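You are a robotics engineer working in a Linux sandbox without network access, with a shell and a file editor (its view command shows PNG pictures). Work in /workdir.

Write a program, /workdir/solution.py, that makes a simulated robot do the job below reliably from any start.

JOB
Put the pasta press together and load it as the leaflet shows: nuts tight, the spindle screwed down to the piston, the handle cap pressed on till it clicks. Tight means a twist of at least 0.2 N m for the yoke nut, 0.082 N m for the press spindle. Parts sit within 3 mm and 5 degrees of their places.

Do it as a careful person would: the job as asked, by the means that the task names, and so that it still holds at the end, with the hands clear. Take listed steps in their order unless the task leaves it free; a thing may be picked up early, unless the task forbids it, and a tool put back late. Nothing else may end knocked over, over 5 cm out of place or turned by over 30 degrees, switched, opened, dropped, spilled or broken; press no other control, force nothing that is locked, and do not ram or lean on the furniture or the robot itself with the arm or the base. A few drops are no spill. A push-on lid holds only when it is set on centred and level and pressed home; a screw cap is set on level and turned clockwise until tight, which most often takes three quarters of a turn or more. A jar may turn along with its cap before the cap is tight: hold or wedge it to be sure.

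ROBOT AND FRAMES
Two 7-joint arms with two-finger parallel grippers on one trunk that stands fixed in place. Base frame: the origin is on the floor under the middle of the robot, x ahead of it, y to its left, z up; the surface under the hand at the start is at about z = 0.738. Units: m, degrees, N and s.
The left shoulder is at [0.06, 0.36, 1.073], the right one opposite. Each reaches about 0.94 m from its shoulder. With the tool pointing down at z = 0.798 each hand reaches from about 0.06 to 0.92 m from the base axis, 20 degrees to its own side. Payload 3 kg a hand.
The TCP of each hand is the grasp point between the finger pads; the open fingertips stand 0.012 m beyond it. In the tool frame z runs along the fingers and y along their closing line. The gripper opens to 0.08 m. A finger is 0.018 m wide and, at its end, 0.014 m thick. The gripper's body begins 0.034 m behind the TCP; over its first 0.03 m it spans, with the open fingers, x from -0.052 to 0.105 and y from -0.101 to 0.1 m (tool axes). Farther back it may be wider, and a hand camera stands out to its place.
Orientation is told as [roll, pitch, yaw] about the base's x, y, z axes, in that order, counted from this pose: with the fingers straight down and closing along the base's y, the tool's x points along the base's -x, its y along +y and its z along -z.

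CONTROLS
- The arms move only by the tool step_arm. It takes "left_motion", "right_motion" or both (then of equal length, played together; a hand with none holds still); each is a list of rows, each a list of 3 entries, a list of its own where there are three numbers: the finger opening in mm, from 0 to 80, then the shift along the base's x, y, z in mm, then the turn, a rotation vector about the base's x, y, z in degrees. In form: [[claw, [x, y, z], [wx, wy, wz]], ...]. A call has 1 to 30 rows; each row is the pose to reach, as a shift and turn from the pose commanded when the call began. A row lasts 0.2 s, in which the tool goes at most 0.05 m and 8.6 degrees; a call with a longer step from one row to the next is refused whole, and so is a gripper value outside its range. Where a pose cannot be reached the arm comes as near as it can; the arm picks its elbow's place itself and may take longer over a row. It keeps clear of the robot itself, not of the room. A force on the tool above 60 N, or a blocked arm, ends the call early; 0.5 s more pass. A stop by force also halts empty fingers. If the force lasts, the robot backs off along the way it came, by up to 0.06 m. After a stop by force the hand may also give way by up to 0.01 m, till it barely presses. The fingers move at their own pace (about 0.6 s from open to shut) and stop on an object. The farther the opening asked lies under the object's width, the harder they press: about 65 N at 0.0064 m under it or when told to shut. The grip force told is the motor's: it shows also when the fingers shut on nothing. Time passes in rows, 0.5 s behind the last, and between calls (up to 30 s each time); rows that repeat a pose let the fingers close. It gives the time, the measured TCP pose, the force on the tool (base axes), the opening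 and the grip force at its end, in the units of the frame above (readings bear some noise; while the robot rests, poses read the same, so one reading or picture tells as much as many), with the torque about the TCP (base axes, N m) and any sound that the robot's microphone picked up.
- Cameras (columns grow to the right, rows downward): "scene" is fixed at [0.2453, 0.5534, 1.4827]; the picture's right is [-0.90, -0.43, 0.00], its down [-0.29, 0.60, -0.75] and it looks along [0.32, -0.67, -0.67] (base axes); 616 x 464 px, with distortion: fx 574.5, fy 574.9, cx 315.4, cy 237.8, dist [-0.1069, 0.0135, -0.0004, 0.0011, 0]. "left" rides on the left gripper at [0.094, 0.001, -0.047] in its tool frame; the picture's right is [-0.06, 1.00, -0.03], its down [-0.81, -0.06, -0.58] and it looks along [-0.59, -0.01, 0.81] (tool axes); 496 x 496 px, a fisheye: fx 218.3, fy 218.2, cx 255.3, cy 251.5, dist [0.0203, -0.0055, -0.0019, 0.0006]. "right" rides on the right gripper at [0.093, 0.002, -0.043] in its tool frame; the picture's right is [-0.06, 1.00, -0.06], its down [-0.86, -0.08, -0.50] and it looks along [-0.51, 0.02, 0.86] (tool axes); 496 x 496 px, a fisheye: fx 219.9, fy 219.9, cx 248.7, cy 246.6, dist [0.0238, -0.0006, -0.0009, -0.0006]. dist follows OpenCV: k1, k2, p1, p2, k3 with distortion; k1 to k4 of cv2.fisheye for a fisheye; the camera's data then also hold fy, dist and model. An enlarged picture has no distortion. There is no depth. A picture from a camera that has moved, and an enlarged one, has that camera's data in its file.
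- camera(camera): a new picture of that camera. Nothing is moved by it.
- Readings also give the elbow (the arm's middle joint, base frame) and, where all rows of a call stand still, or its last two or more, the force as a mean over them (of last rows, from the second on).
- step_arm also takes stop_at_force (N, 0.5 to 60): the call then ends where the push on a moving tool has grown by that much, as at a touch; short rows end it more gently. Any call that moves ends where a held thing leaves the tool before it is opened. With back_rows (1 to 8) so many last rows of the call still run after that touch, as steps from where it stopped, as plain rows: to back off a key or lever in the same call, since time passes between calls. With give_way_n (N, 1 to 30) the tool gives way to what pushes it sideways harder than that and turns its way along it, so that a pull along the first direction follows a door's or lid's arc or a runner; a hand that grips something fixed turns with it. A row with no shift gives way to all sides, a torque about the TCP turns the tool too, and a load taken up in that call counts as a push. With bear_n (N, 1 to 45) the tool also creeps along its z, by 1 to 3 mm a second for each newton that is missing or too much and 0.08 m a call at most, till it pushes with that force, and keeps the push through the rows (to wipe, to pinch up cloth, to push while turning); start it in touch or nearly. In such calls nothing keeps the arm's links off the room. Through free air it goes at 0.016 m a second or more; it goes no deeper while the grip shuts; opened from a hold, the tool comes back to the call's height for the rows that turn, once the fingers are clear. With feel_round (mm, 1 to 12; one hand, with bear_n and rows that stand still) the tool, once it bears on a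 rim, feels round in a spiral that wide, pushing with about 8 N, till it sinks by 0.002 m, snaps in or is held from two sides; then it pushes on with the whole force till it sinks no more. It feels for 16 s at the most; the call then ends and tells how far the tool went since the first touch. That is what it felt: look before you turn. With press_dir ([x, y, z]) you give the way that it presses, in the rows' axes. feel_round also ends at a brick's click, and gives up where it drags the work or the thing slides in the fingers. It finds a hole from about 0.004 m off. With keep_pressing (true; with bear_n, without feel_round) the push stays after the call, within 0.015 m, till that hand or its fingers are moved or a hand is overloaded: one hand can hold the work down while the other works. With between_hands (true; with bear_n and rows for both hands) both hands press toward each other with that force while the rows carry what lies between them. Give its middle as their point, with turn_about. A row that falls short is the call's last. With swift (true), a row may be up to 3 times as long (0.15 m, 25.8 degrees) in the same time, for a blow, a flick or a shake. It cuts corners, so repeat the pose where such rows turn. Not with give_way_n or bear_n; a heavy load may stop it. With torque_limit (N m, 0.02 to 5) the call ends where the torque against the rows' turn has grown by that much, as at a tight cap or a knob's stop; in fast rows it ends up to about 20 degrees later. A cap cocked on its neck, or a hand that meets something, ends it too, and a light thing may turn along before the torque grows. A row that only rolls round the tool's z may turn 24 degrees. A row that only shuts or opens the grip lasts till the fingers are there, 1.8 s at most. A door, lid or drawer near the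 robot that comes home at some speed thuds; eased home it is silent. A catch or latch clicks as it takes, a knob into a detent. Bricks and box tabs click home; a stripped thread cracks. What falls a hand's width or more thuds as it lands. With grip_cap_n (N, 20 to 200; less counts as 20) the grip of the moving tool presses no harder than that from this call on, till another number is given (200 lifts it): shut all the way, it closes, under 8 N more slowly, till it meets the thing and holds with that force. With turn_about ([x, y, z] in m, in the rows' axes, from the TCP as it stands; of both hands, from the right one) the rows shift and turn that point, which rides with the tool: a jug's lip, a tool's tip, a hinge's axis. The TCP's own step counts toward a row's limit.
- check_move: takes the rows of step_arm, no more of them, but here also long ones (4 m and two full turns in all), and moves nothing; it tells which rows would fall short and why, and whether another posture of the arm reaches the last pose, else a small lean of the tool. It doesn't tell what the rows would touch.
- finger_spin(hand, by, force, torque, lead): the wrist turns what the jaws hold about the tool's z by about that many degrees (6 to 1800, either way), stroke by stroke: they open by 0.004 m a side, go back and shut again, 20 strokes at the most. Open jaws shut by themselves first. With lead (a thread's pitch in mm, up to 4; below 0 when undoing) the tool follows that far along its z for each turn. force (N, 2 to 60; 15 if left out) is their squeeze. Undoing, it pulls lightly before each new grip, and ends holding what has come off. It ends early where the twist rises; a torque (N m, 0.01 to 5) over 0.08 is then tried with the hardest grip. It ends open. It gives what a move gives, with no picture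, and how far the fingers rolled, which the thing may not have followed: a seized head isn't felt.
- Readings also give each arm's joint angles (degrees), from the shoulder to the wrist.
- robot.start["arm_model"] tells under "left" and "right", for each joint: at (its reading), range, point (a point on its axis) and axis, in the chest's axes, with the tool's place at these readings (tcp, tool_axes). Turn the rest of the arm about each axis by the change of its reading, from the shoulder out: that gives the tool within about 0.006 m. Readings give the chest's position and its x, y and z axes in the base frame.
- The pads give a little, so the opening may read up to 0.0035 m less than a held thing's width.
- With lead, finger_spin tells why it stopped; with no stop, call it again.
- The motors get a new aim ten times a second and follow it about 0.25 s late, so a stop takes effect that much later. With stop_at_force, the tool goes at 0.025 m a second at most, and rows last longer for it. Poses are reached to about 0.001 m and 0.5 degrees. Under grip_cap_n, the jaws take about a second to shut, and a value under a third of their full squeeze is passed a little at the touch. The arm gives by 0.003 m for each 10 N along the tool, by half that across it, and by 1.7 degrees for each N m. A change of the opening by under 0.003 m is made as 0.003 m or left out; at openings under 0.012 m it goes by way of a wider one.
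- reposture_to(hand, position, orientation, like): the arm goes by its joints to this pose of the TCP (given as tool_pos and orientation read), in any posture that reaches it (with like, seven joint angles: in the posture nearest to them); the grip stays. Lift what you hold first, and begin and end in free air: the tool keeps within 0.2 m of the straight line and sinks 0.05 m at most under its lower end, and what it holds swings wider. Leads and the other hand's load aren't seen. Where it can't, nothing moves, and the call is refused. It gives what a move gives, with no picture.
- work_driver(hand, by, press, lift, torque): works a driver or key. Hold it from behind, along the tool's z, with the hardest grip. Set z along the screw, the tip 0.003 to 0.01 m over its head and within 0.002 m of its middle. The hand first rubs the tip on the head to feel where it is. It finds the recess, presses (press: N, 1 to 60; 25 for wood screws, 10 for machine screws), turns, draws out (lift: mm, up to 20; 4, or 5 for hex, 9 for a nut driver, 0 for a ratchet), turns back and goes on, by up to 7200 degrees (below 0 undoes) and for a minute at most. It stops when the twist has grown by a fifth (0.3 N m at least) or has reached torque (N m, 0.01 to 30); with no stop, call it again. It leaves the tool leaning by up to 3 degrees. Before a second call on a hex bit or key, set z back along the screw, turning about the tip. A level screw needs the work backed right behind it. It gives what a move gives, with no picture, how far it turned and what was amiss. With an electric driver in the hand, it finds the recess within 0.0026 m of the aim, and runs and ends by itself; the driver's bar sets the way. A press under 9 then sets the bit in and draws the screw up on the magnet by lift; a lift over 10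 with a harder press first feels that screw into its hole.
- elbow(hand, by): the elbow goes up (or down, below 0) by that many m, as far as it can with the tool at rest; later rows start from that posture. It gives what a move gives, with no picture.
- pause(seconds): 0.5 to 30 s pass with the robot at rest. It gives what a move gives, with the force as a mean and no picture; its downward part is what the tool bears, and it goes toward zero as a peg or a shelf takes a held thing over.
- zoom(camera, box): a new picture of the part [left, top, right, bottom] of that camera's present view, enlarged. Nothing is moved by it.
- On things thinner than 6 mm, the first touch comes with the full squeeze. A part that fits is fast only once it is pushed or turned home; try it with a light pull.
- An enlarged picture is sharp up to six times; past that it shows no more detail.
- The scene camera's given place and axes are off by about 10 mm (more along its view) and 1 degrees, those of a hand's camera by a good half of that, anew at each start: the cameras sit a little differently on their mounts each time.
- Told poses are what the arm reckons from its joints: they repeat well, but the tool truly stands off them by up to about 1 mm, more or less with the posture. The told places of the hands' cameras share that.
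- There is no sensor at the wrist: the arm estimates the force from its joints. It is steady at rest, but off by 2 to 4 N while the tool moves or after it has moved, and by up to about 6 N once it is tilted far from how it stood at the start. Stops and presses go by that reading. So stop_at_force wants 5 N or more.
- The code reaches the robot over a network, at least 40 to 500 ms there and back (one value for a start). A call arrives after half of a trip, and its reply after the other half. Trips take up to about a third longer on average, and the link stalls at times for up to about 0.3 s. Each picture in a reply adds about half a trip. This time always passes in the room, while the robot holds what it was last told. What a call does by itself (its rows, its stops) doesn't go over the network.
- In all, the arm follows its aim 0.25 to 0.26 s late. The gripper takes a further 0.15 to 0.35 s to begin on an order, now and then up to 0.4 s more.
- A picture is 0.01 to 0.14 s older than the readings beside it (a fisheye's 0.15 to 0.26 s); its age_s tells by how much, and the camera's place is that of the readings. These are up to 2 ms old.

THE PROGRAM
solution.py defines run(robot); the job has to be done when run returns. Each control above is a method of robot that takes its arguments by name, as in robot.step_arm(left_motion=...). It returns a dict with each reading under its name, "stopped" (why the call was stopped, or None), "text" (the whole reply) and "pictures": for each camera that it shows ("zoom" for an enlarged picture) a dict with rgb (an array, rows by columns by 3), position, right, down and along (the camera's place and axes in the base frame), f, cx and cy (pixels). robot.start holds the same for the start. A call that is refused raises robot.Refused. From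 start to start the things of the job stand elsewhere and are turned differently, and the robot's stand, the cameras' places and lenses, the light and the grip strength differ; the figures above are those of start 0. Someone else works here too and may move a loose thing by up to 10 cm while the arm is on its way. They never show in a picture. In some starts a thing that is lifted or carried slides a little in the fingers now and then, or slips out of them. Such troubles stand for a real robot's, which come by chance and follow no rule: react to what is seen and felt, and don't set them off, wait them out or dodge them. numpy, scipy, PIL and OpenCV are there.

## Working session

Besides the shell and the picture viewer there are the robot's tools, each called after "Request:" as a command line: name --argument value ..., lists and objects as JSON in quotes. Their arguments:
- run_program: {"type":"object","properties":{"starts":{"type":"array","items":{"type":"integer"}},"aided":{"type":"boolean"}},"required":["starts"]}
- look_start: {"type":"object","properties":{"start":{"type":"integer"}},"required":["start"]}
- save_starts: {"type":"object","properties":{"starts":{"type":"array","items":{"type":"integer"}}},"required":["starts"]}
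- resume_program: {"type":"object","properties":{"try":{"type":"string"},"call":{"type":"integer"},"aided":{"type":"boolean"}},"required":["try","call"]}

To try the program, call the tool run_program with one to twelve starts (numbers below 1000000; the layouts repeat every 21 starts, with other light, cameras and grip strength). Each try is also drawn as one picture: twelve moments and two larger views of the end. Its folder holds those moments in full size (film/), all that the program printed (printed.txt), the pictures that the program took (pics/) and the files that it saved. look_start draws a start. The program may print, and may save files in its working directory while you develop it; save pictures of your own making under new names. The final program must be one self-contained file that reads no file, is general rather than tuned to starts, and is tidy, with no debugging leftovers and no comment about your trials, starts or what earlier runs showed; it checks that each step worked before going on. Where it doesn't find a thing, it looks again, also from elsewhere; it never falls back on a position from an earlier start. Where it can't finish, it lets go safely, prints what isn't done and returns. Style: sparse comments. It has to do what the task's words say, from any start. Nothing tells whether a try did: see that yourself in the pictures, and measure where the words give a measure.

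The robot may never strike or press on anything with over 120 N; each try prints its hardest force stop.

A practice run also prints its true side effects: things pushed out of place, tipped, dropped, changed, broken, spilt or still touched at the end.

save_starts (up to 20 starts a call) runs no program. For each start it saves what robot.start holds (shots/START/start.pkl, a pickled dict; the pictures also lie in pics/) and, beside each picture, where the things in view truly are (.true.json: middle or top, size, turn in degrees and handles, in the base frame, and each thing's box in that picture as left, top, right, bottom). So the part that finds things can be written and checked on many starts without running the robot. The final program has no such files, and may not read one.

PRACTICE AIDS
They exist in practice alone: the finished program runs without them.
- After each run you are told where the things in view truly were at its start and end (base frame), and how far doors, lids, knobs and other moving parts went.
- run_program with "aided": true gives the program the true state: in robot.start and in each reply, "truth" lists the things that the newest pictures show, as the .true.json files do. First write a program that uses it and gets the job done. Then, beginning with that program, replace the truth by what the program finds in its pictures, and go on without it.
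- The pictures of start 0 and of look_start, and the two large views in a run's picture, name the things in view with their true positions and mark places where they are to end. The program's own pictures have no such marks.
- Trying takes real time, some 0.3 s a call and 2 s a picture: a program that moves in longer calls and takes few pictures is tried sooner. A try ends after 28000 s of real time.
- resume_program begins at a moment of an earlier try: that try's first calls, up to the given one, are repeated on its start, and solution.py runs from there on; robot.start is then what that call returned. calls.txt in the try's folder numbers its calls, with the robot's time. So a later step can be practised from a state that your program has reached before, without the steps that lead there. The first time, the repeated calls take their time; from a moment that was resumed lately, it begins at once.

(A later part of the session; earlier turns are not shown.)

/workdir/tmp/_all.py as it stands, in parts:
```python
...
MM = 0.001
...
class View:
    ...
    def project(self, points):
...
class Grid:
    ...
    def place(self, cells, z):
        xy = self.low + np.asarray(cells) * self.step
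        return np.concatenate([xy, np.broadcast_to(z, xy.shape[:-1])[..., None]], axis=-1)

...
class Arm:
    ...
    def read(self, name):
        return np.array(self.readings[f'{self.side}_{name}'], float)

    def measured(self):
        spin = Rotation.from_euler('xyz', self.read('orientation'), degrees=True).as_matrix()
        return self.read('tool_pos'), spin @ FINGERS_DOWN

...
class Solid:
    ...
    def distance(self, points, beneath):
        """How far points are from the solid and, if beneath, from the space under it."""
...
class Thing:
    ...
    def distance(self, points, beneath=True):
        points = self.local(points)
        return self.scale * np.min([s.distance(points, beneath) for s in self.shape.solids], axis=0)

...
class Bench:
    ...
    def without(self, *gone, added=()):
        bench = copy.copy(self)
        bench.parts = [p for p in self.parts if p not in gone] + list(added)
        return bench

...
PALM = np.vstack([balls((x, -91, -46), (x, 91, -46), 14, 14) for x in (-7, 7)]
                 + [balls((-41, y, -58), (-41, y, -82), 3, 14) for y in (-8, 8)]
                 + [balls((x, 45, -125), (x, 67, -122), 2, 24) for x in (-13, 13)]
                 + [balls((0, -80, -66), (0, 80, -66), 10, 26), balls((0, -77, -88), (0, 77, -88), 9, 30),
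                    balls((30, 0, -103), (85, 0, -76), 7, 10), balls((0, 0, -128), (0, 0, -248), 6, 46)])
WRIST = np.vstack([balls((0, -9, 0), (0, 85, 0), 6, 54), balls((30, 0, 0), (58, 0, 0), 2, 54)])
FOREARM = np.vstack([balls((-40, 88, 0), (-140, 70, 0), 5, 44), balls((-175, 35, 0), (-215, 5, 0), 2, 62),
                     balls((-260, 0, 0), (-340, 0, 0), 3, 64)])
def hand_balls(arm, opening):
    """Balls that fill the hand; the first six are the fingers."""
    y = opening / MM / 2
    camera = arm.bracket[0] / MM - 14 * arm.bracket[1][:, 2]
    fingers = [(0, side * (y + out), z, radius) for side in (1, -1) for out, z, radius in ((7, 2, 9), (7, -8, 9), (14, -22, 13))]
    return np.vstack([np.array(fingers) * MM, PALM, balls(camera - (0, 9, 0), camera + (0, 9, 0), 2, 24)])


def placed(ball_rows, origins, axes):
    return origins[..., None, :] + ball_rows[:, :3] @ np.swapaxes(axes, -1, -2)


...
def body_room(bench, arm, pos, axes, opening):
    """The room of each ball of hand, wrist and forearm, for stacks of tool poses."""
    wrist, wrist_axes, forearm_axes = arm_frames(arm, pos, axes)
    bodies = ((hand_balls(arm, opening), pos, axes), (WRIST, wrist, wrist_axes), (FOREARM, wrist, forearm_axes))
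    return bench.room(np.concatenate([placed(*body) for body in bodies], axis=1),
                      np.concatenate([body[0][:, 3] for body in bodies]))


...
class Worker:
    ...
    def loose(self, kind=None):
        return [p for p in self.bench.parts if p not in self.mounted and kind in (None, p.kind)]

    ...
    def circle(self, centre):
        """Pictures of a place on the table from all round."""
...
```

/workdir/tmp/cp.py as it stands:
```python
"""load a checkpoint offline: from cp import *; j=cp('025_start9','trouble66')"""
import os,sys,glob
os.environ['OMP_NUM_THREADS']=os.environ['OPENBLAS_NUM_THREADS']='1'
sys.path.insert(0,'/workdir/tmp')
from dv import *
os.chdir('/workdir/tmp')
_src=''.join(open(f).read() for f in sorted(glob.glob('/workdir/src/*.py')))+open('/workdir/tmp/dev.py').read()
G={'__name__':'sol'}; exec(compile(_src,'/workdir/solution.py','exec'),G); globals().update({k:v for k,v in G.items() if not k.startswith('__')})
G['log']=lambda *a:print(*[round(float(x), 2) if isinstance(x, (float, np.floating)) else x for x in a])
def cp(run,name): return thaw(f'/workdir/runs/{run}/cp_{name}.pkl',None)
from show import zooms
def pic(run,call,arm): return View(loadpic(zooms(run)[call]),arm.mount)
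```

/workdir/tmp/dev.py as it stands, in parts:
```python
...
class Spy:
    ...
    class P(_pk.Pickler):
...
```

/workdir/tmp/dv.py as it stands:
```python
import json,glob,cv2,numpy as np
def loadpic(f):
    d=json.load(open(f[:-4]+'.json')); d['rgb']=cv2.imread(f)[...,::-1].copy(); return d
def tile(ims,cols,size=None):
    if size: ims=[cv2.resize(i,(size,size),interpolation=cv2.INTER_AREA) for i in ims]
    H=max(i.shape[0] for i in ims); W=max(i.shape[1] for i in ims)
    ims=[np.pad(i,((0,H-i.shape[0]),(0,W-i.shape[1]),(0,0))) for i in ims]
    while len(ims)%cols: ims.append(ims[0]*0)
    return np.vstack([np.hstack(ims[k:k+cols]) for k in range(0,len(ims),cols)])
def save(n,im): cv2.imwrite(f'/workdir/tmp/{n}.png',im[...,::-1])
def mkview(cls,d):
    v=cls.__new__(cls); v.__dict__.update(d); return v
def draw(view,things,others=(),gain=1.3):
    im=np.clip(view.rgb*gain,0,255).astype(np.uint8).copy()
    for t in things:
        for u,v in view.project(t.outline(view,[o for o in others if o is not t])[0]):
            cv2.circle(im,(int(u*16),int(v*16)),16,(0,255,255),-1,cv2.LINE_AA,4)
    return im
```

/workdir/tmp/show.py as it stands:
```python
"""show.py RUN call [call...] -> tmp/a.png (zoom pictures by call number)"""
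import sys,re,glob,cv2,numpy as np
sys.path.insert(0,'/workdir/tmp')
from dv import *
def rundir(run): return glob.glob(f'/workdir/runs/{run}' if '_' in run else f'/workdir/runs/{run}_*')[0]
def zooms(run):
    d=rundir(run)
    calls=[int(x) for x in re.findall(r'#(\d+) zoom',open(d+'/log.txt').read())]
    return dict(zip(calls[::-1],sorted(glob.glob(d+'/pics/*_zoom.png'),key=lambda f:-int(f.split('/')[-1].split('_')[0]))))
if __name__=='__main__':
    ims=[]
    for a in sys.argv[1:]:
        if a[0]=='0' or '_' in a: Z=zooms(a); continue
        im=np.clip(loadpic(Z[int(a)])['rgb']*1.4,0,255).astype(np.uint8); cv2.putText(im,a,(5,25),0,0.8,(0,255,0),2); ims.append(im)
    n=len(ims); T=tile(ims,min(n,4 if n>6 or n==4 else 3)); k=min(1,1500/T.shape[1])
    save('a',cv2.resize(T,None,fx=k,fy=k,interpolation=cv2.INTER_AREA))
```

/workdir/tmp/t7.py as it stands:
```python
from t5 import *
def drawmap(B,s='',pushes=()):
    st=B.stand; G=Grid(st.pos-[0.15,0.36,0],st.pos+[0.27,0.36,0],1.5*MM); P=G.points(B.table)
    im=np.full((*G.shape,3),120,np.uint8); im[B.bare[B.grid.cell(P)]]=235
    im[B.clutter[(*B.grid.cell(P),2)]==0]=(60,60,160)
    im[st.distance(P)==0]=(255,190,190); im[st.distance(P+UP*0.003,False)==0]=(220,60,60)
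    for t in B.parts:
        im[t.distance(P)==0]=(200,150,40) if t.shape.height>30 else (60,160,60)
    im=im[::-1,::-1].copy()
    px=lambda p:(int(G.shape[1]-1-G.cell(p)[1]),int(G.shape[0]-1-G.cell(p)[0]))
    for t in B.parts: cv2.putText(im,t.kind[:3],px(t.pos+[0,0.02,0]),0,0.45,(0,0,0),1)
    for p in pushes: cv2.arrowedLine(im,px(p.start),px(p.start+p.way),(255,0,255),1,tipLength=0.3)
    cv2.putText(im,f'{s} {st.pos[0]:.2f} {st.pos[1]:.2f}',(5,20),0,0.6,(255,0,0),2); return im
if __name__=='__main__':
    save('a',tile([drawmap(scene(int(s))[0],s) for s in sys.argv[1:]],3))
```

```bash
cd /workdir && cat > tmp/q.py <<'EOF'
from cp import *
j=cp(sys.argv[1],sys.argv[2]); a=j.arm
pos,axes=a.measured(); print(pos*1e3,a.read('orientation'),a.read('joint angles'), 'board',j.bench.board.pos*1e3, j.bench.board.yaw, j.bench.table)
names=['fing']*(len(hand_balls(a,0))-len(PALM)-2)+['palm']*len(PALM)+['cam']*2+['wrist']*len(WRIST)+['fore']*len(FOREARM)
b=j.bench.without(*j.loose(sys.argv[3]))
r=body_room(b,a,np.array([pos]),np.array([axes]),a.claw)[0]/MM
k=np.argsort(r)[:4]; print([(names[i],int(i),round(float(r[i]),1)) for i in k])
H=hand_balls(a,a.claw); P=placed(H,pos,axes)
for i in k:
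    if i<len(H): print(H[i]/MM, P[i]/MM, min((round(float(t.distance(P[i])-H[i,3])/MM,1),t.kind) for t in b.things))
EOF
cd tmp; python q.py 028_start7 trouble239 die; grep "PICK die" ../runs/028_start7/log.txt; grep -B4 "guide \[0. 0. 0.\] 0.0 0.0" ../runs/028_start18/log.txt | grep zoom | head -3;  grep -B3 "guide \[0. 0. 0.\] 0.0 0.0" ../runs/028_start11/log.txt | grep zoom | head -2; grep -h -A12 "in hand yoke" ../runs/028_start*/log.txt | grep guide | awk '{print $NF}' | tr '\n' ' '
```

```text
[ 809.  -348.7  761.3] [ -0.9   0.6 160.3] [   0.    60.2    1.1   71.2   -0.4   47.7 -159.5] board [ 729.95 -307.92  731.36] 48.00000000000001 0.7313602742695559
[('fing', 3, 8.0), ('cam', 76, 12.0), ('fing', 4, 14.0), ('fing', 5, 17.0)]
[  0.   -38.54   2.     9.  ] [ 822.02 -312.39  759.91] (36.4, 'board')
[100.39 -15.69 -55.87  24.  ] [ 907.95 -368.39  818.46] (136.1, 'pillar')
[  0.   -38.54  -8.     9.  ] [ 821.86 -312.5   769.9 ] (41.0, 'board')
[  0.   -45.54 -22.    13.  ] [ 824.01 -306.07  784.01] (43.9, 'pillar')
PICK die 23.38 right 0 0 [ 808.47 -348.99  731.36]
PICK die 21.0 right 0 0 [ 807.74 -349.23  731.36]
PICK die 21.0 right 0 0 [ 807.7  -349.29  731.36]
  #548 zoom
  #549 zoom
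  #550 zoom
  #395 zoom
  #396 zoom
0.0 0.0 0.0 0.0 0.0 0.0 0.0 0.0 0.0 0.0 0.0 0.0 0.0 0.0 0.15 0.0 
```

```bash
cd /workdir && grep -B3 "guide \[0. 0. 0.\] 0.0 0.0" runs/028_start18/log.txt | head -4 | cut -c1-80; python tmp/show.py 028_start7 237 028_start11 395 396 028_start18 549 550 && python - <<'EOF'
import cv2,numpy as np
a=cv2.imread('/workdir/tmp/a.png'); s=cv2.imread('/workdir/shots/7/pics/000_right.png')
s=cv2.resize(s,(a.shape[1]//3,a.shape[0]//2)); a[-s.shape[0]:,-s.shape[1]:]=s; cv2.imwrite('/workdir/tmp/a.png',a)
EOF
```

```text
in hand yoke [-0.15  0.03 -0.43] -1.14 0.54 0
  #549 zoom
  #550 zoom
guide [0. 0. 0.] 0.0 0.0
```

View /workdir/tmp/a.png

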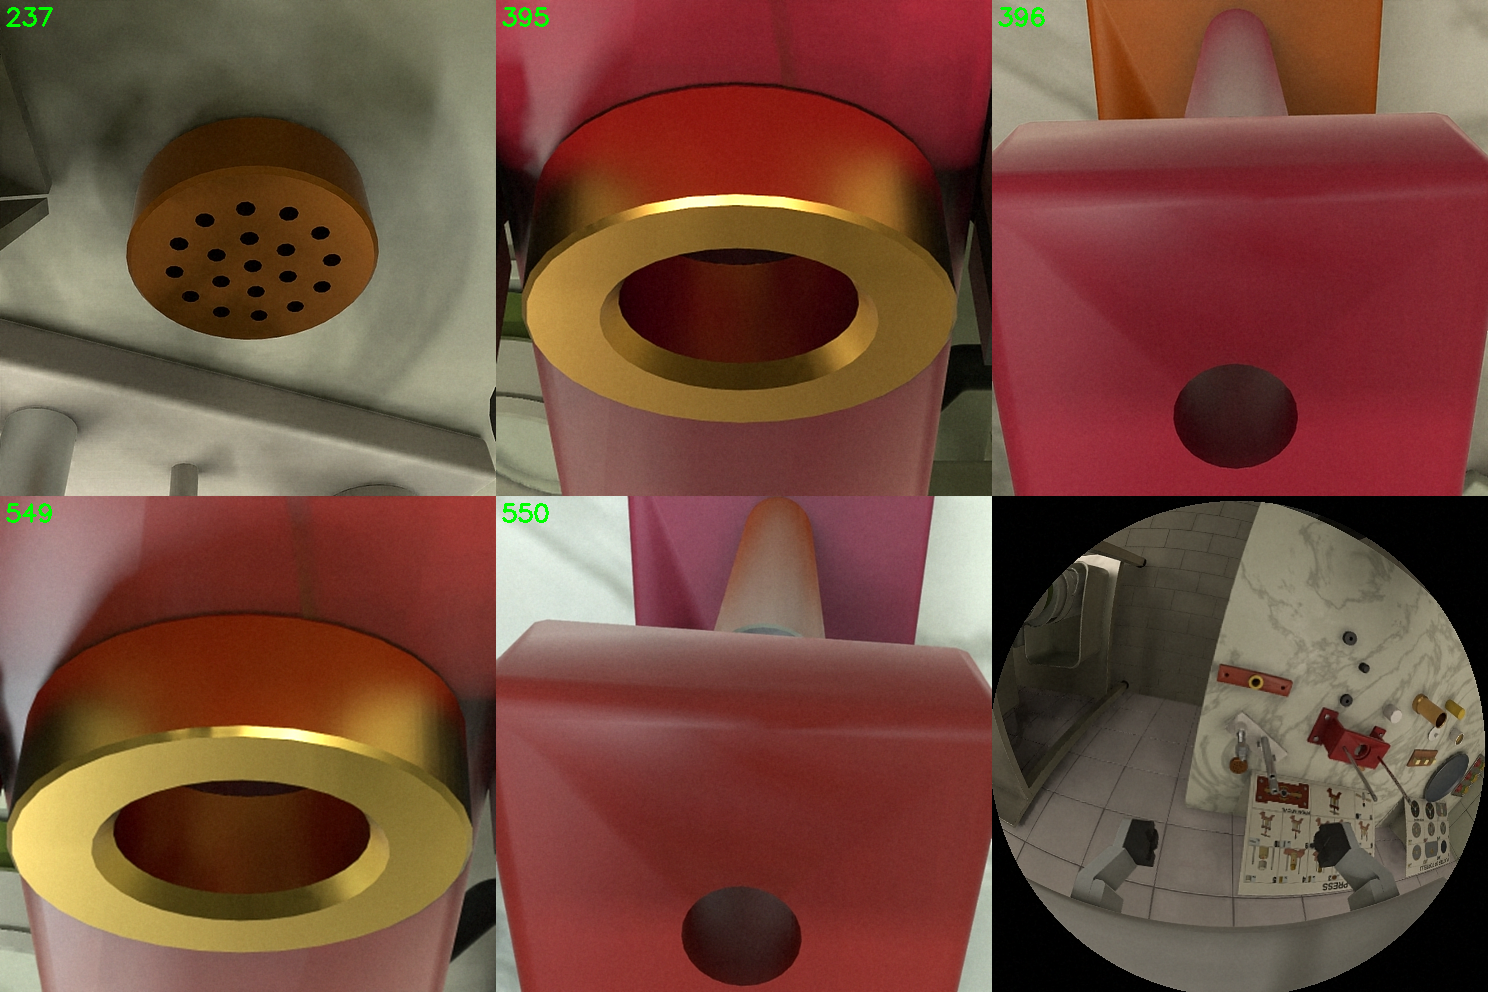

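```bash
cd /workdir/tmp && cat > q2.py <<'EOF'
from cp import *
ims=[]
for run,calls in (('028_start7',(49,53)),('028_start13',(10,14))):
  j=cp(run,'survey'); b=j.bench; Z=zooms(run)
  H=(b.clutter<0.001).sum(axis=2); cells=np.argwhere(H>0); P=b.grid.place(cells,b.table+(H[H>0]-1)*6*MM)
  ks=sorted(Z); 
  for c in (ks[2],ks[10],ks[11]):
    v=pic(run,c,j.arms[int(c>ks[8])]); im=np.clip(v.rgb*1.3,0,255).astype(np.uint8)
    for p in v.project(P)[::2]:
        if 0<=p[0]<im.shape[1] and 0<=p[1]<im.shape[0]: im[int(p[1]),int(p[0])]=(255,0,0)
    if '7' in run: cv2.circle(im,tuple(int(x) for x in v.project(np.array([.908,-.368,.818]))),4,(0,255,0),-1)
    ims.append(im)
save('a',tile(ims,3))
EOF
python q2.py
```

```text
(no output)
```

View /workdir/tmp/a.png

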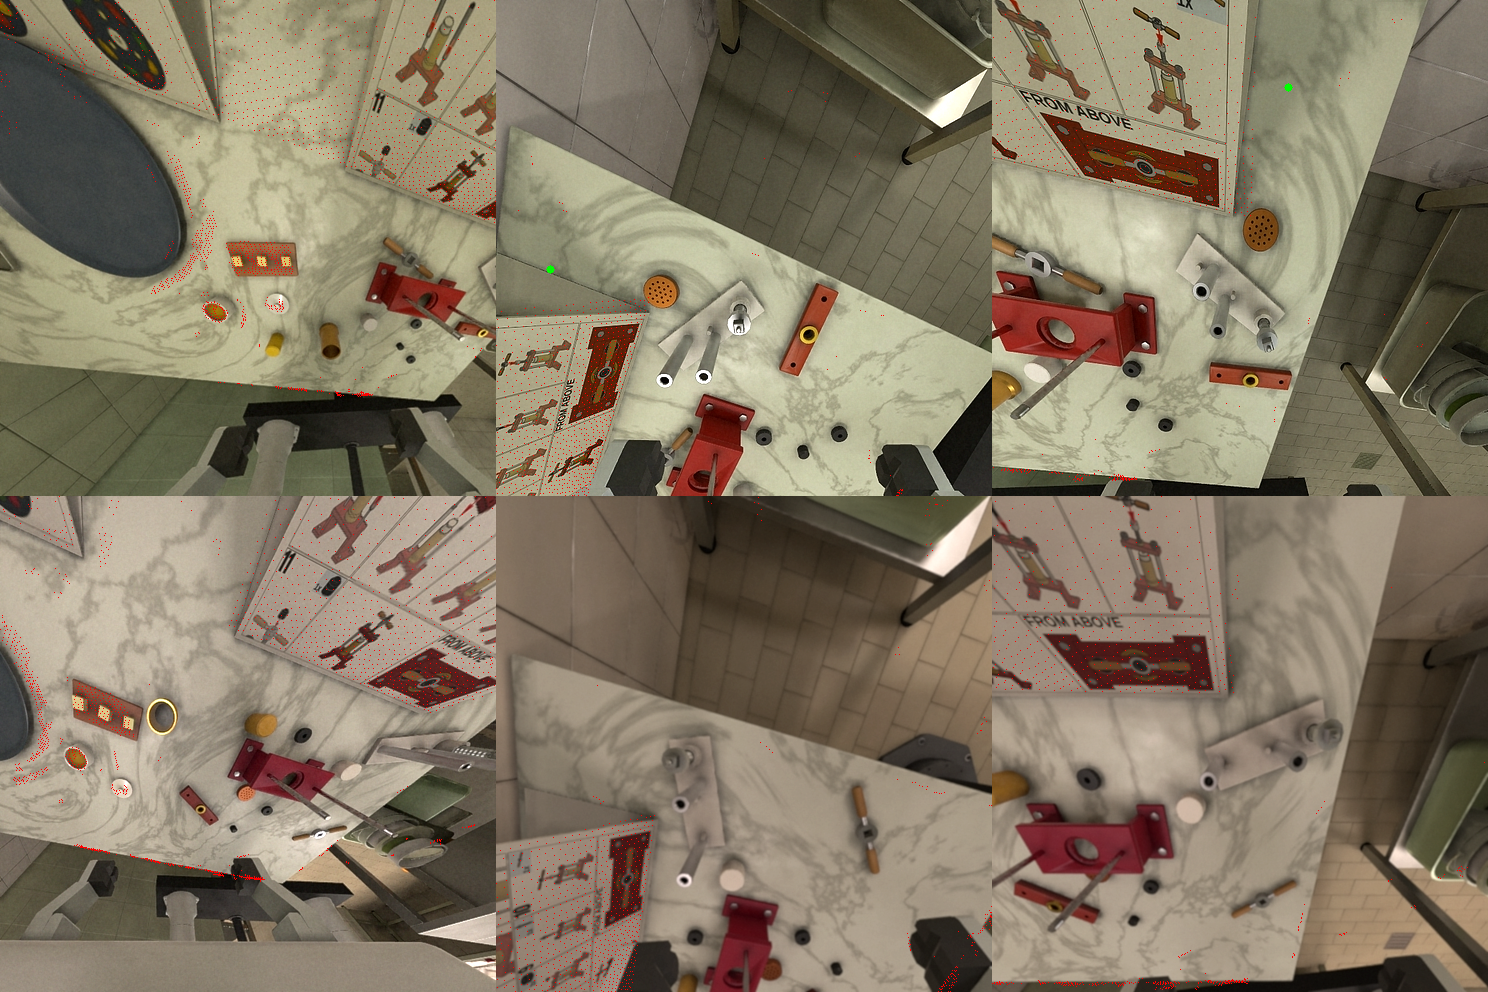

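```bash
cd /workdir && C=20000 tmp/ev 028_start3 | grep "^PICK dough" | cut -c1-520; for s in 12 18; do C=20000 tmp/ev 028_start$s | grep "^PICK dough" | cut -c1-420; done; cat tmp/t9.py
```

```text
PICK dough 36.77 left 40 0 [792.36 38.56 743. ]|sight dough [0.55 0.06] 0.0 0.57 1.32|opening 29.1 37.88|TROUBLE the dough is not where it was
PICK dough 37.19 left 40 0 [793.8 39. 743. ]|sight dough [0.25 0.57] 0.0 0.48 1.14|opening 33.8 37.88|in hand dough [13.22 0. 9.56] 14.33 0.27 7|TROUBLE the dough has turned in the fingers|SET DOWN dough [560. 189.68 743. ]|in hand dough [-2.34 0.01 6.38] 0.53 0.26 1|foot [-0.52 -0.13 -0.7 ]|sight dough [-0.14 2.64] 0.0 0.46 1.07
PICK dough 7.54 left 0 0 [559.34 192.18 743. ]|sight dough [0.34 -0.22] 0.0 0.5 1.24|opening 29.3 37.88|TROUBLE the dough is not where it was
PICK dough 7.54 left 0 0 [559.83 192.15 743. ]|sight dough [0.21 0.08] 0.0 0.45 1.1|opening 29.0 37.88|TROUBLE the dough is not where it was
PICK dough 7.54 left 0 0 [559.98 191.85 743. ]|sight dough [-0.79 0.13] 0.0 0.43 1.05|opening 33.3 37.88|in hand dough [0.13 0. 4.73] 0.13 0.25 1|guide [0.21 -0.45 0.13] 0.0 0.67|foot [0.07 -0.68 134.8 ] 135 False|gauge dough [0. -0. 131.07] 135 0.17
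PICK dough 13.18 left 0 0 [631.04 141.1 737.42]|sight dough [0.09 -0.69] 0.0 0.53 1.22|opening 32.8 35.69|SET DOWN dough [500. 139.33 737.42]|in hand dough [-14.11 0. -2.09] -13.65 0.28 8|foot [0.59 -0.18 4.34]|TROUBLE the dough could not be set down|SET DOWN dough [520. 99.33 737.42]|in hand dough [0.18 -0. 0.05] 0.18 0.28 0|foot [0.6 -0.63 0.73]|sight dough [-6.08 -6.78] 0.0 0.1 0.09|TROUBLE the dough is not where 
PICK dough 8.15 left 0 0 [521.44 114.17 737.42]|sight dough [0.34 -0.07] 0.0 0.57 1.36|opening 26.6 35.69|TROUBLE the dough is not where it was
PICK dough 8.15 left 0 0 [521.87 113.84 737.42]|sight dough [0.87 0.65] 0.0 0.41 0.98|opening 30.8 35.69|in hand dough [-0.14 0. -0.04] -0.14 0.19 0|guide [-0.1 -0.26 0.1 ] 0.0 0.71|foot [-0.26 -0.25 134.91] 135 False|gauge dough [-0.01 0.01 125.76] 135 0.19
PICK dough 24.32 left -20 0 [834.86 239.08 748.34]|sight dough [0.28 -0.59] 0.0 0.49 1.14|opening 32.8 35.96|in hand dough [0.22 0. -0.21] 0.25 0.25 0|guide [-0.14 -0.57 0.21] 0.0 0.64|foot [-0.08 -0.56 134.85] 135 False|gauge dough [-0. 0.01 136.69] 135 0.11
"""dry run of the staging + routes, no robot"""
from t7 import *
import t5
G=load(); globals().update(G); t5.__dict__.update(G)
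def job(s):
    cv2.setNumThreads(1); out=[]; S=[]; G['log']=lambda *a:None; t0=time.time()
    B,arms=scene(s); im0=B.without(); im0.parts=[p.moved(p.pos) for p in B.parts]
    class J(Job):
        def __init__(self): self.arms,self.bench,self.mounted,self.load=arms,B,[],None
        def pick_up(self,part,way): self.load,self.hold,self.grip=part,way.hold,way.hold; out.append(f'{part.kind}:{d(way)}')
        def set_down(self,there,axes): self.load.pos,self.load.axes=there.pos,axes; self.load=None; out[-1]+='>T'
        def push(self,part,push):
            k=plan_stroke(self.bench.without(part,self.load),self.hold,part,push); S.append(k); u=pushed(part,push); part.pos,part.axes=u.pos,u.axes; out[-1]+=f'~{part.kind[0]}{k.cost:.0f}'
    j=J()
    try:
        j.prepare(); out.append('|')
        for step in STEPS:
            P=j.loose(step.kind); w=j.fetch(P,j.ways(P[0]),lambda p:mounting(B.without(p),step)); p=j.load; j.load=None
            if w.cost<22: out.pop()
            q=seated(B.stand,step,step.home); p.pos,p.axes=q.pos,q.axes; j.mounted.append(p)
    except Trouble as e: out.append(f'FAIL {e}')
    return f'{s} '+' '.join(out)+f' ({time.time()-t0:.0f}s)',drawmap(im0,s,S) if S else None
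if __name__=='__main__':
    ims=[]
    for r,im in Pool(2).imap(job,[int(a) for a in sys.argv[1:]] or range(21)):
        print(r,flush=True)
        if im is not None: ims.append(im)
    save('a',tile(ims,3))
```

```bash
cd /workdir && for s in 3 18 17; do grep -B2 "in hand dough" runs/028_start$s/log.txt | head -2 | tr -d '\n'; done; echo; python tmp/show.py 028_start3 $(grep -B2 "in hand dough" runs/028_start3/log.txt | head -2 | grep -o '[0-9]*') 028_start18 $(grep -B2 "in hand dough" runs/028_start18/log.txt | head -2 | grep -o '[0-9]*') 028_start17 $(grep -B2 "in hand dough" runs/028_start17/log.txt | head -2 | grep -o '[0-9]*') 031_start15 $(grep -B1 "DOUGH 2.0 free 2.03" runs/031_start15/log.txt | grep zoom | grep -o '[0-9]*')
```

```text
  #417 zoom  #418 zoom  #396 zoom  #397 zoom  #190 zoom  #191 zoom
```

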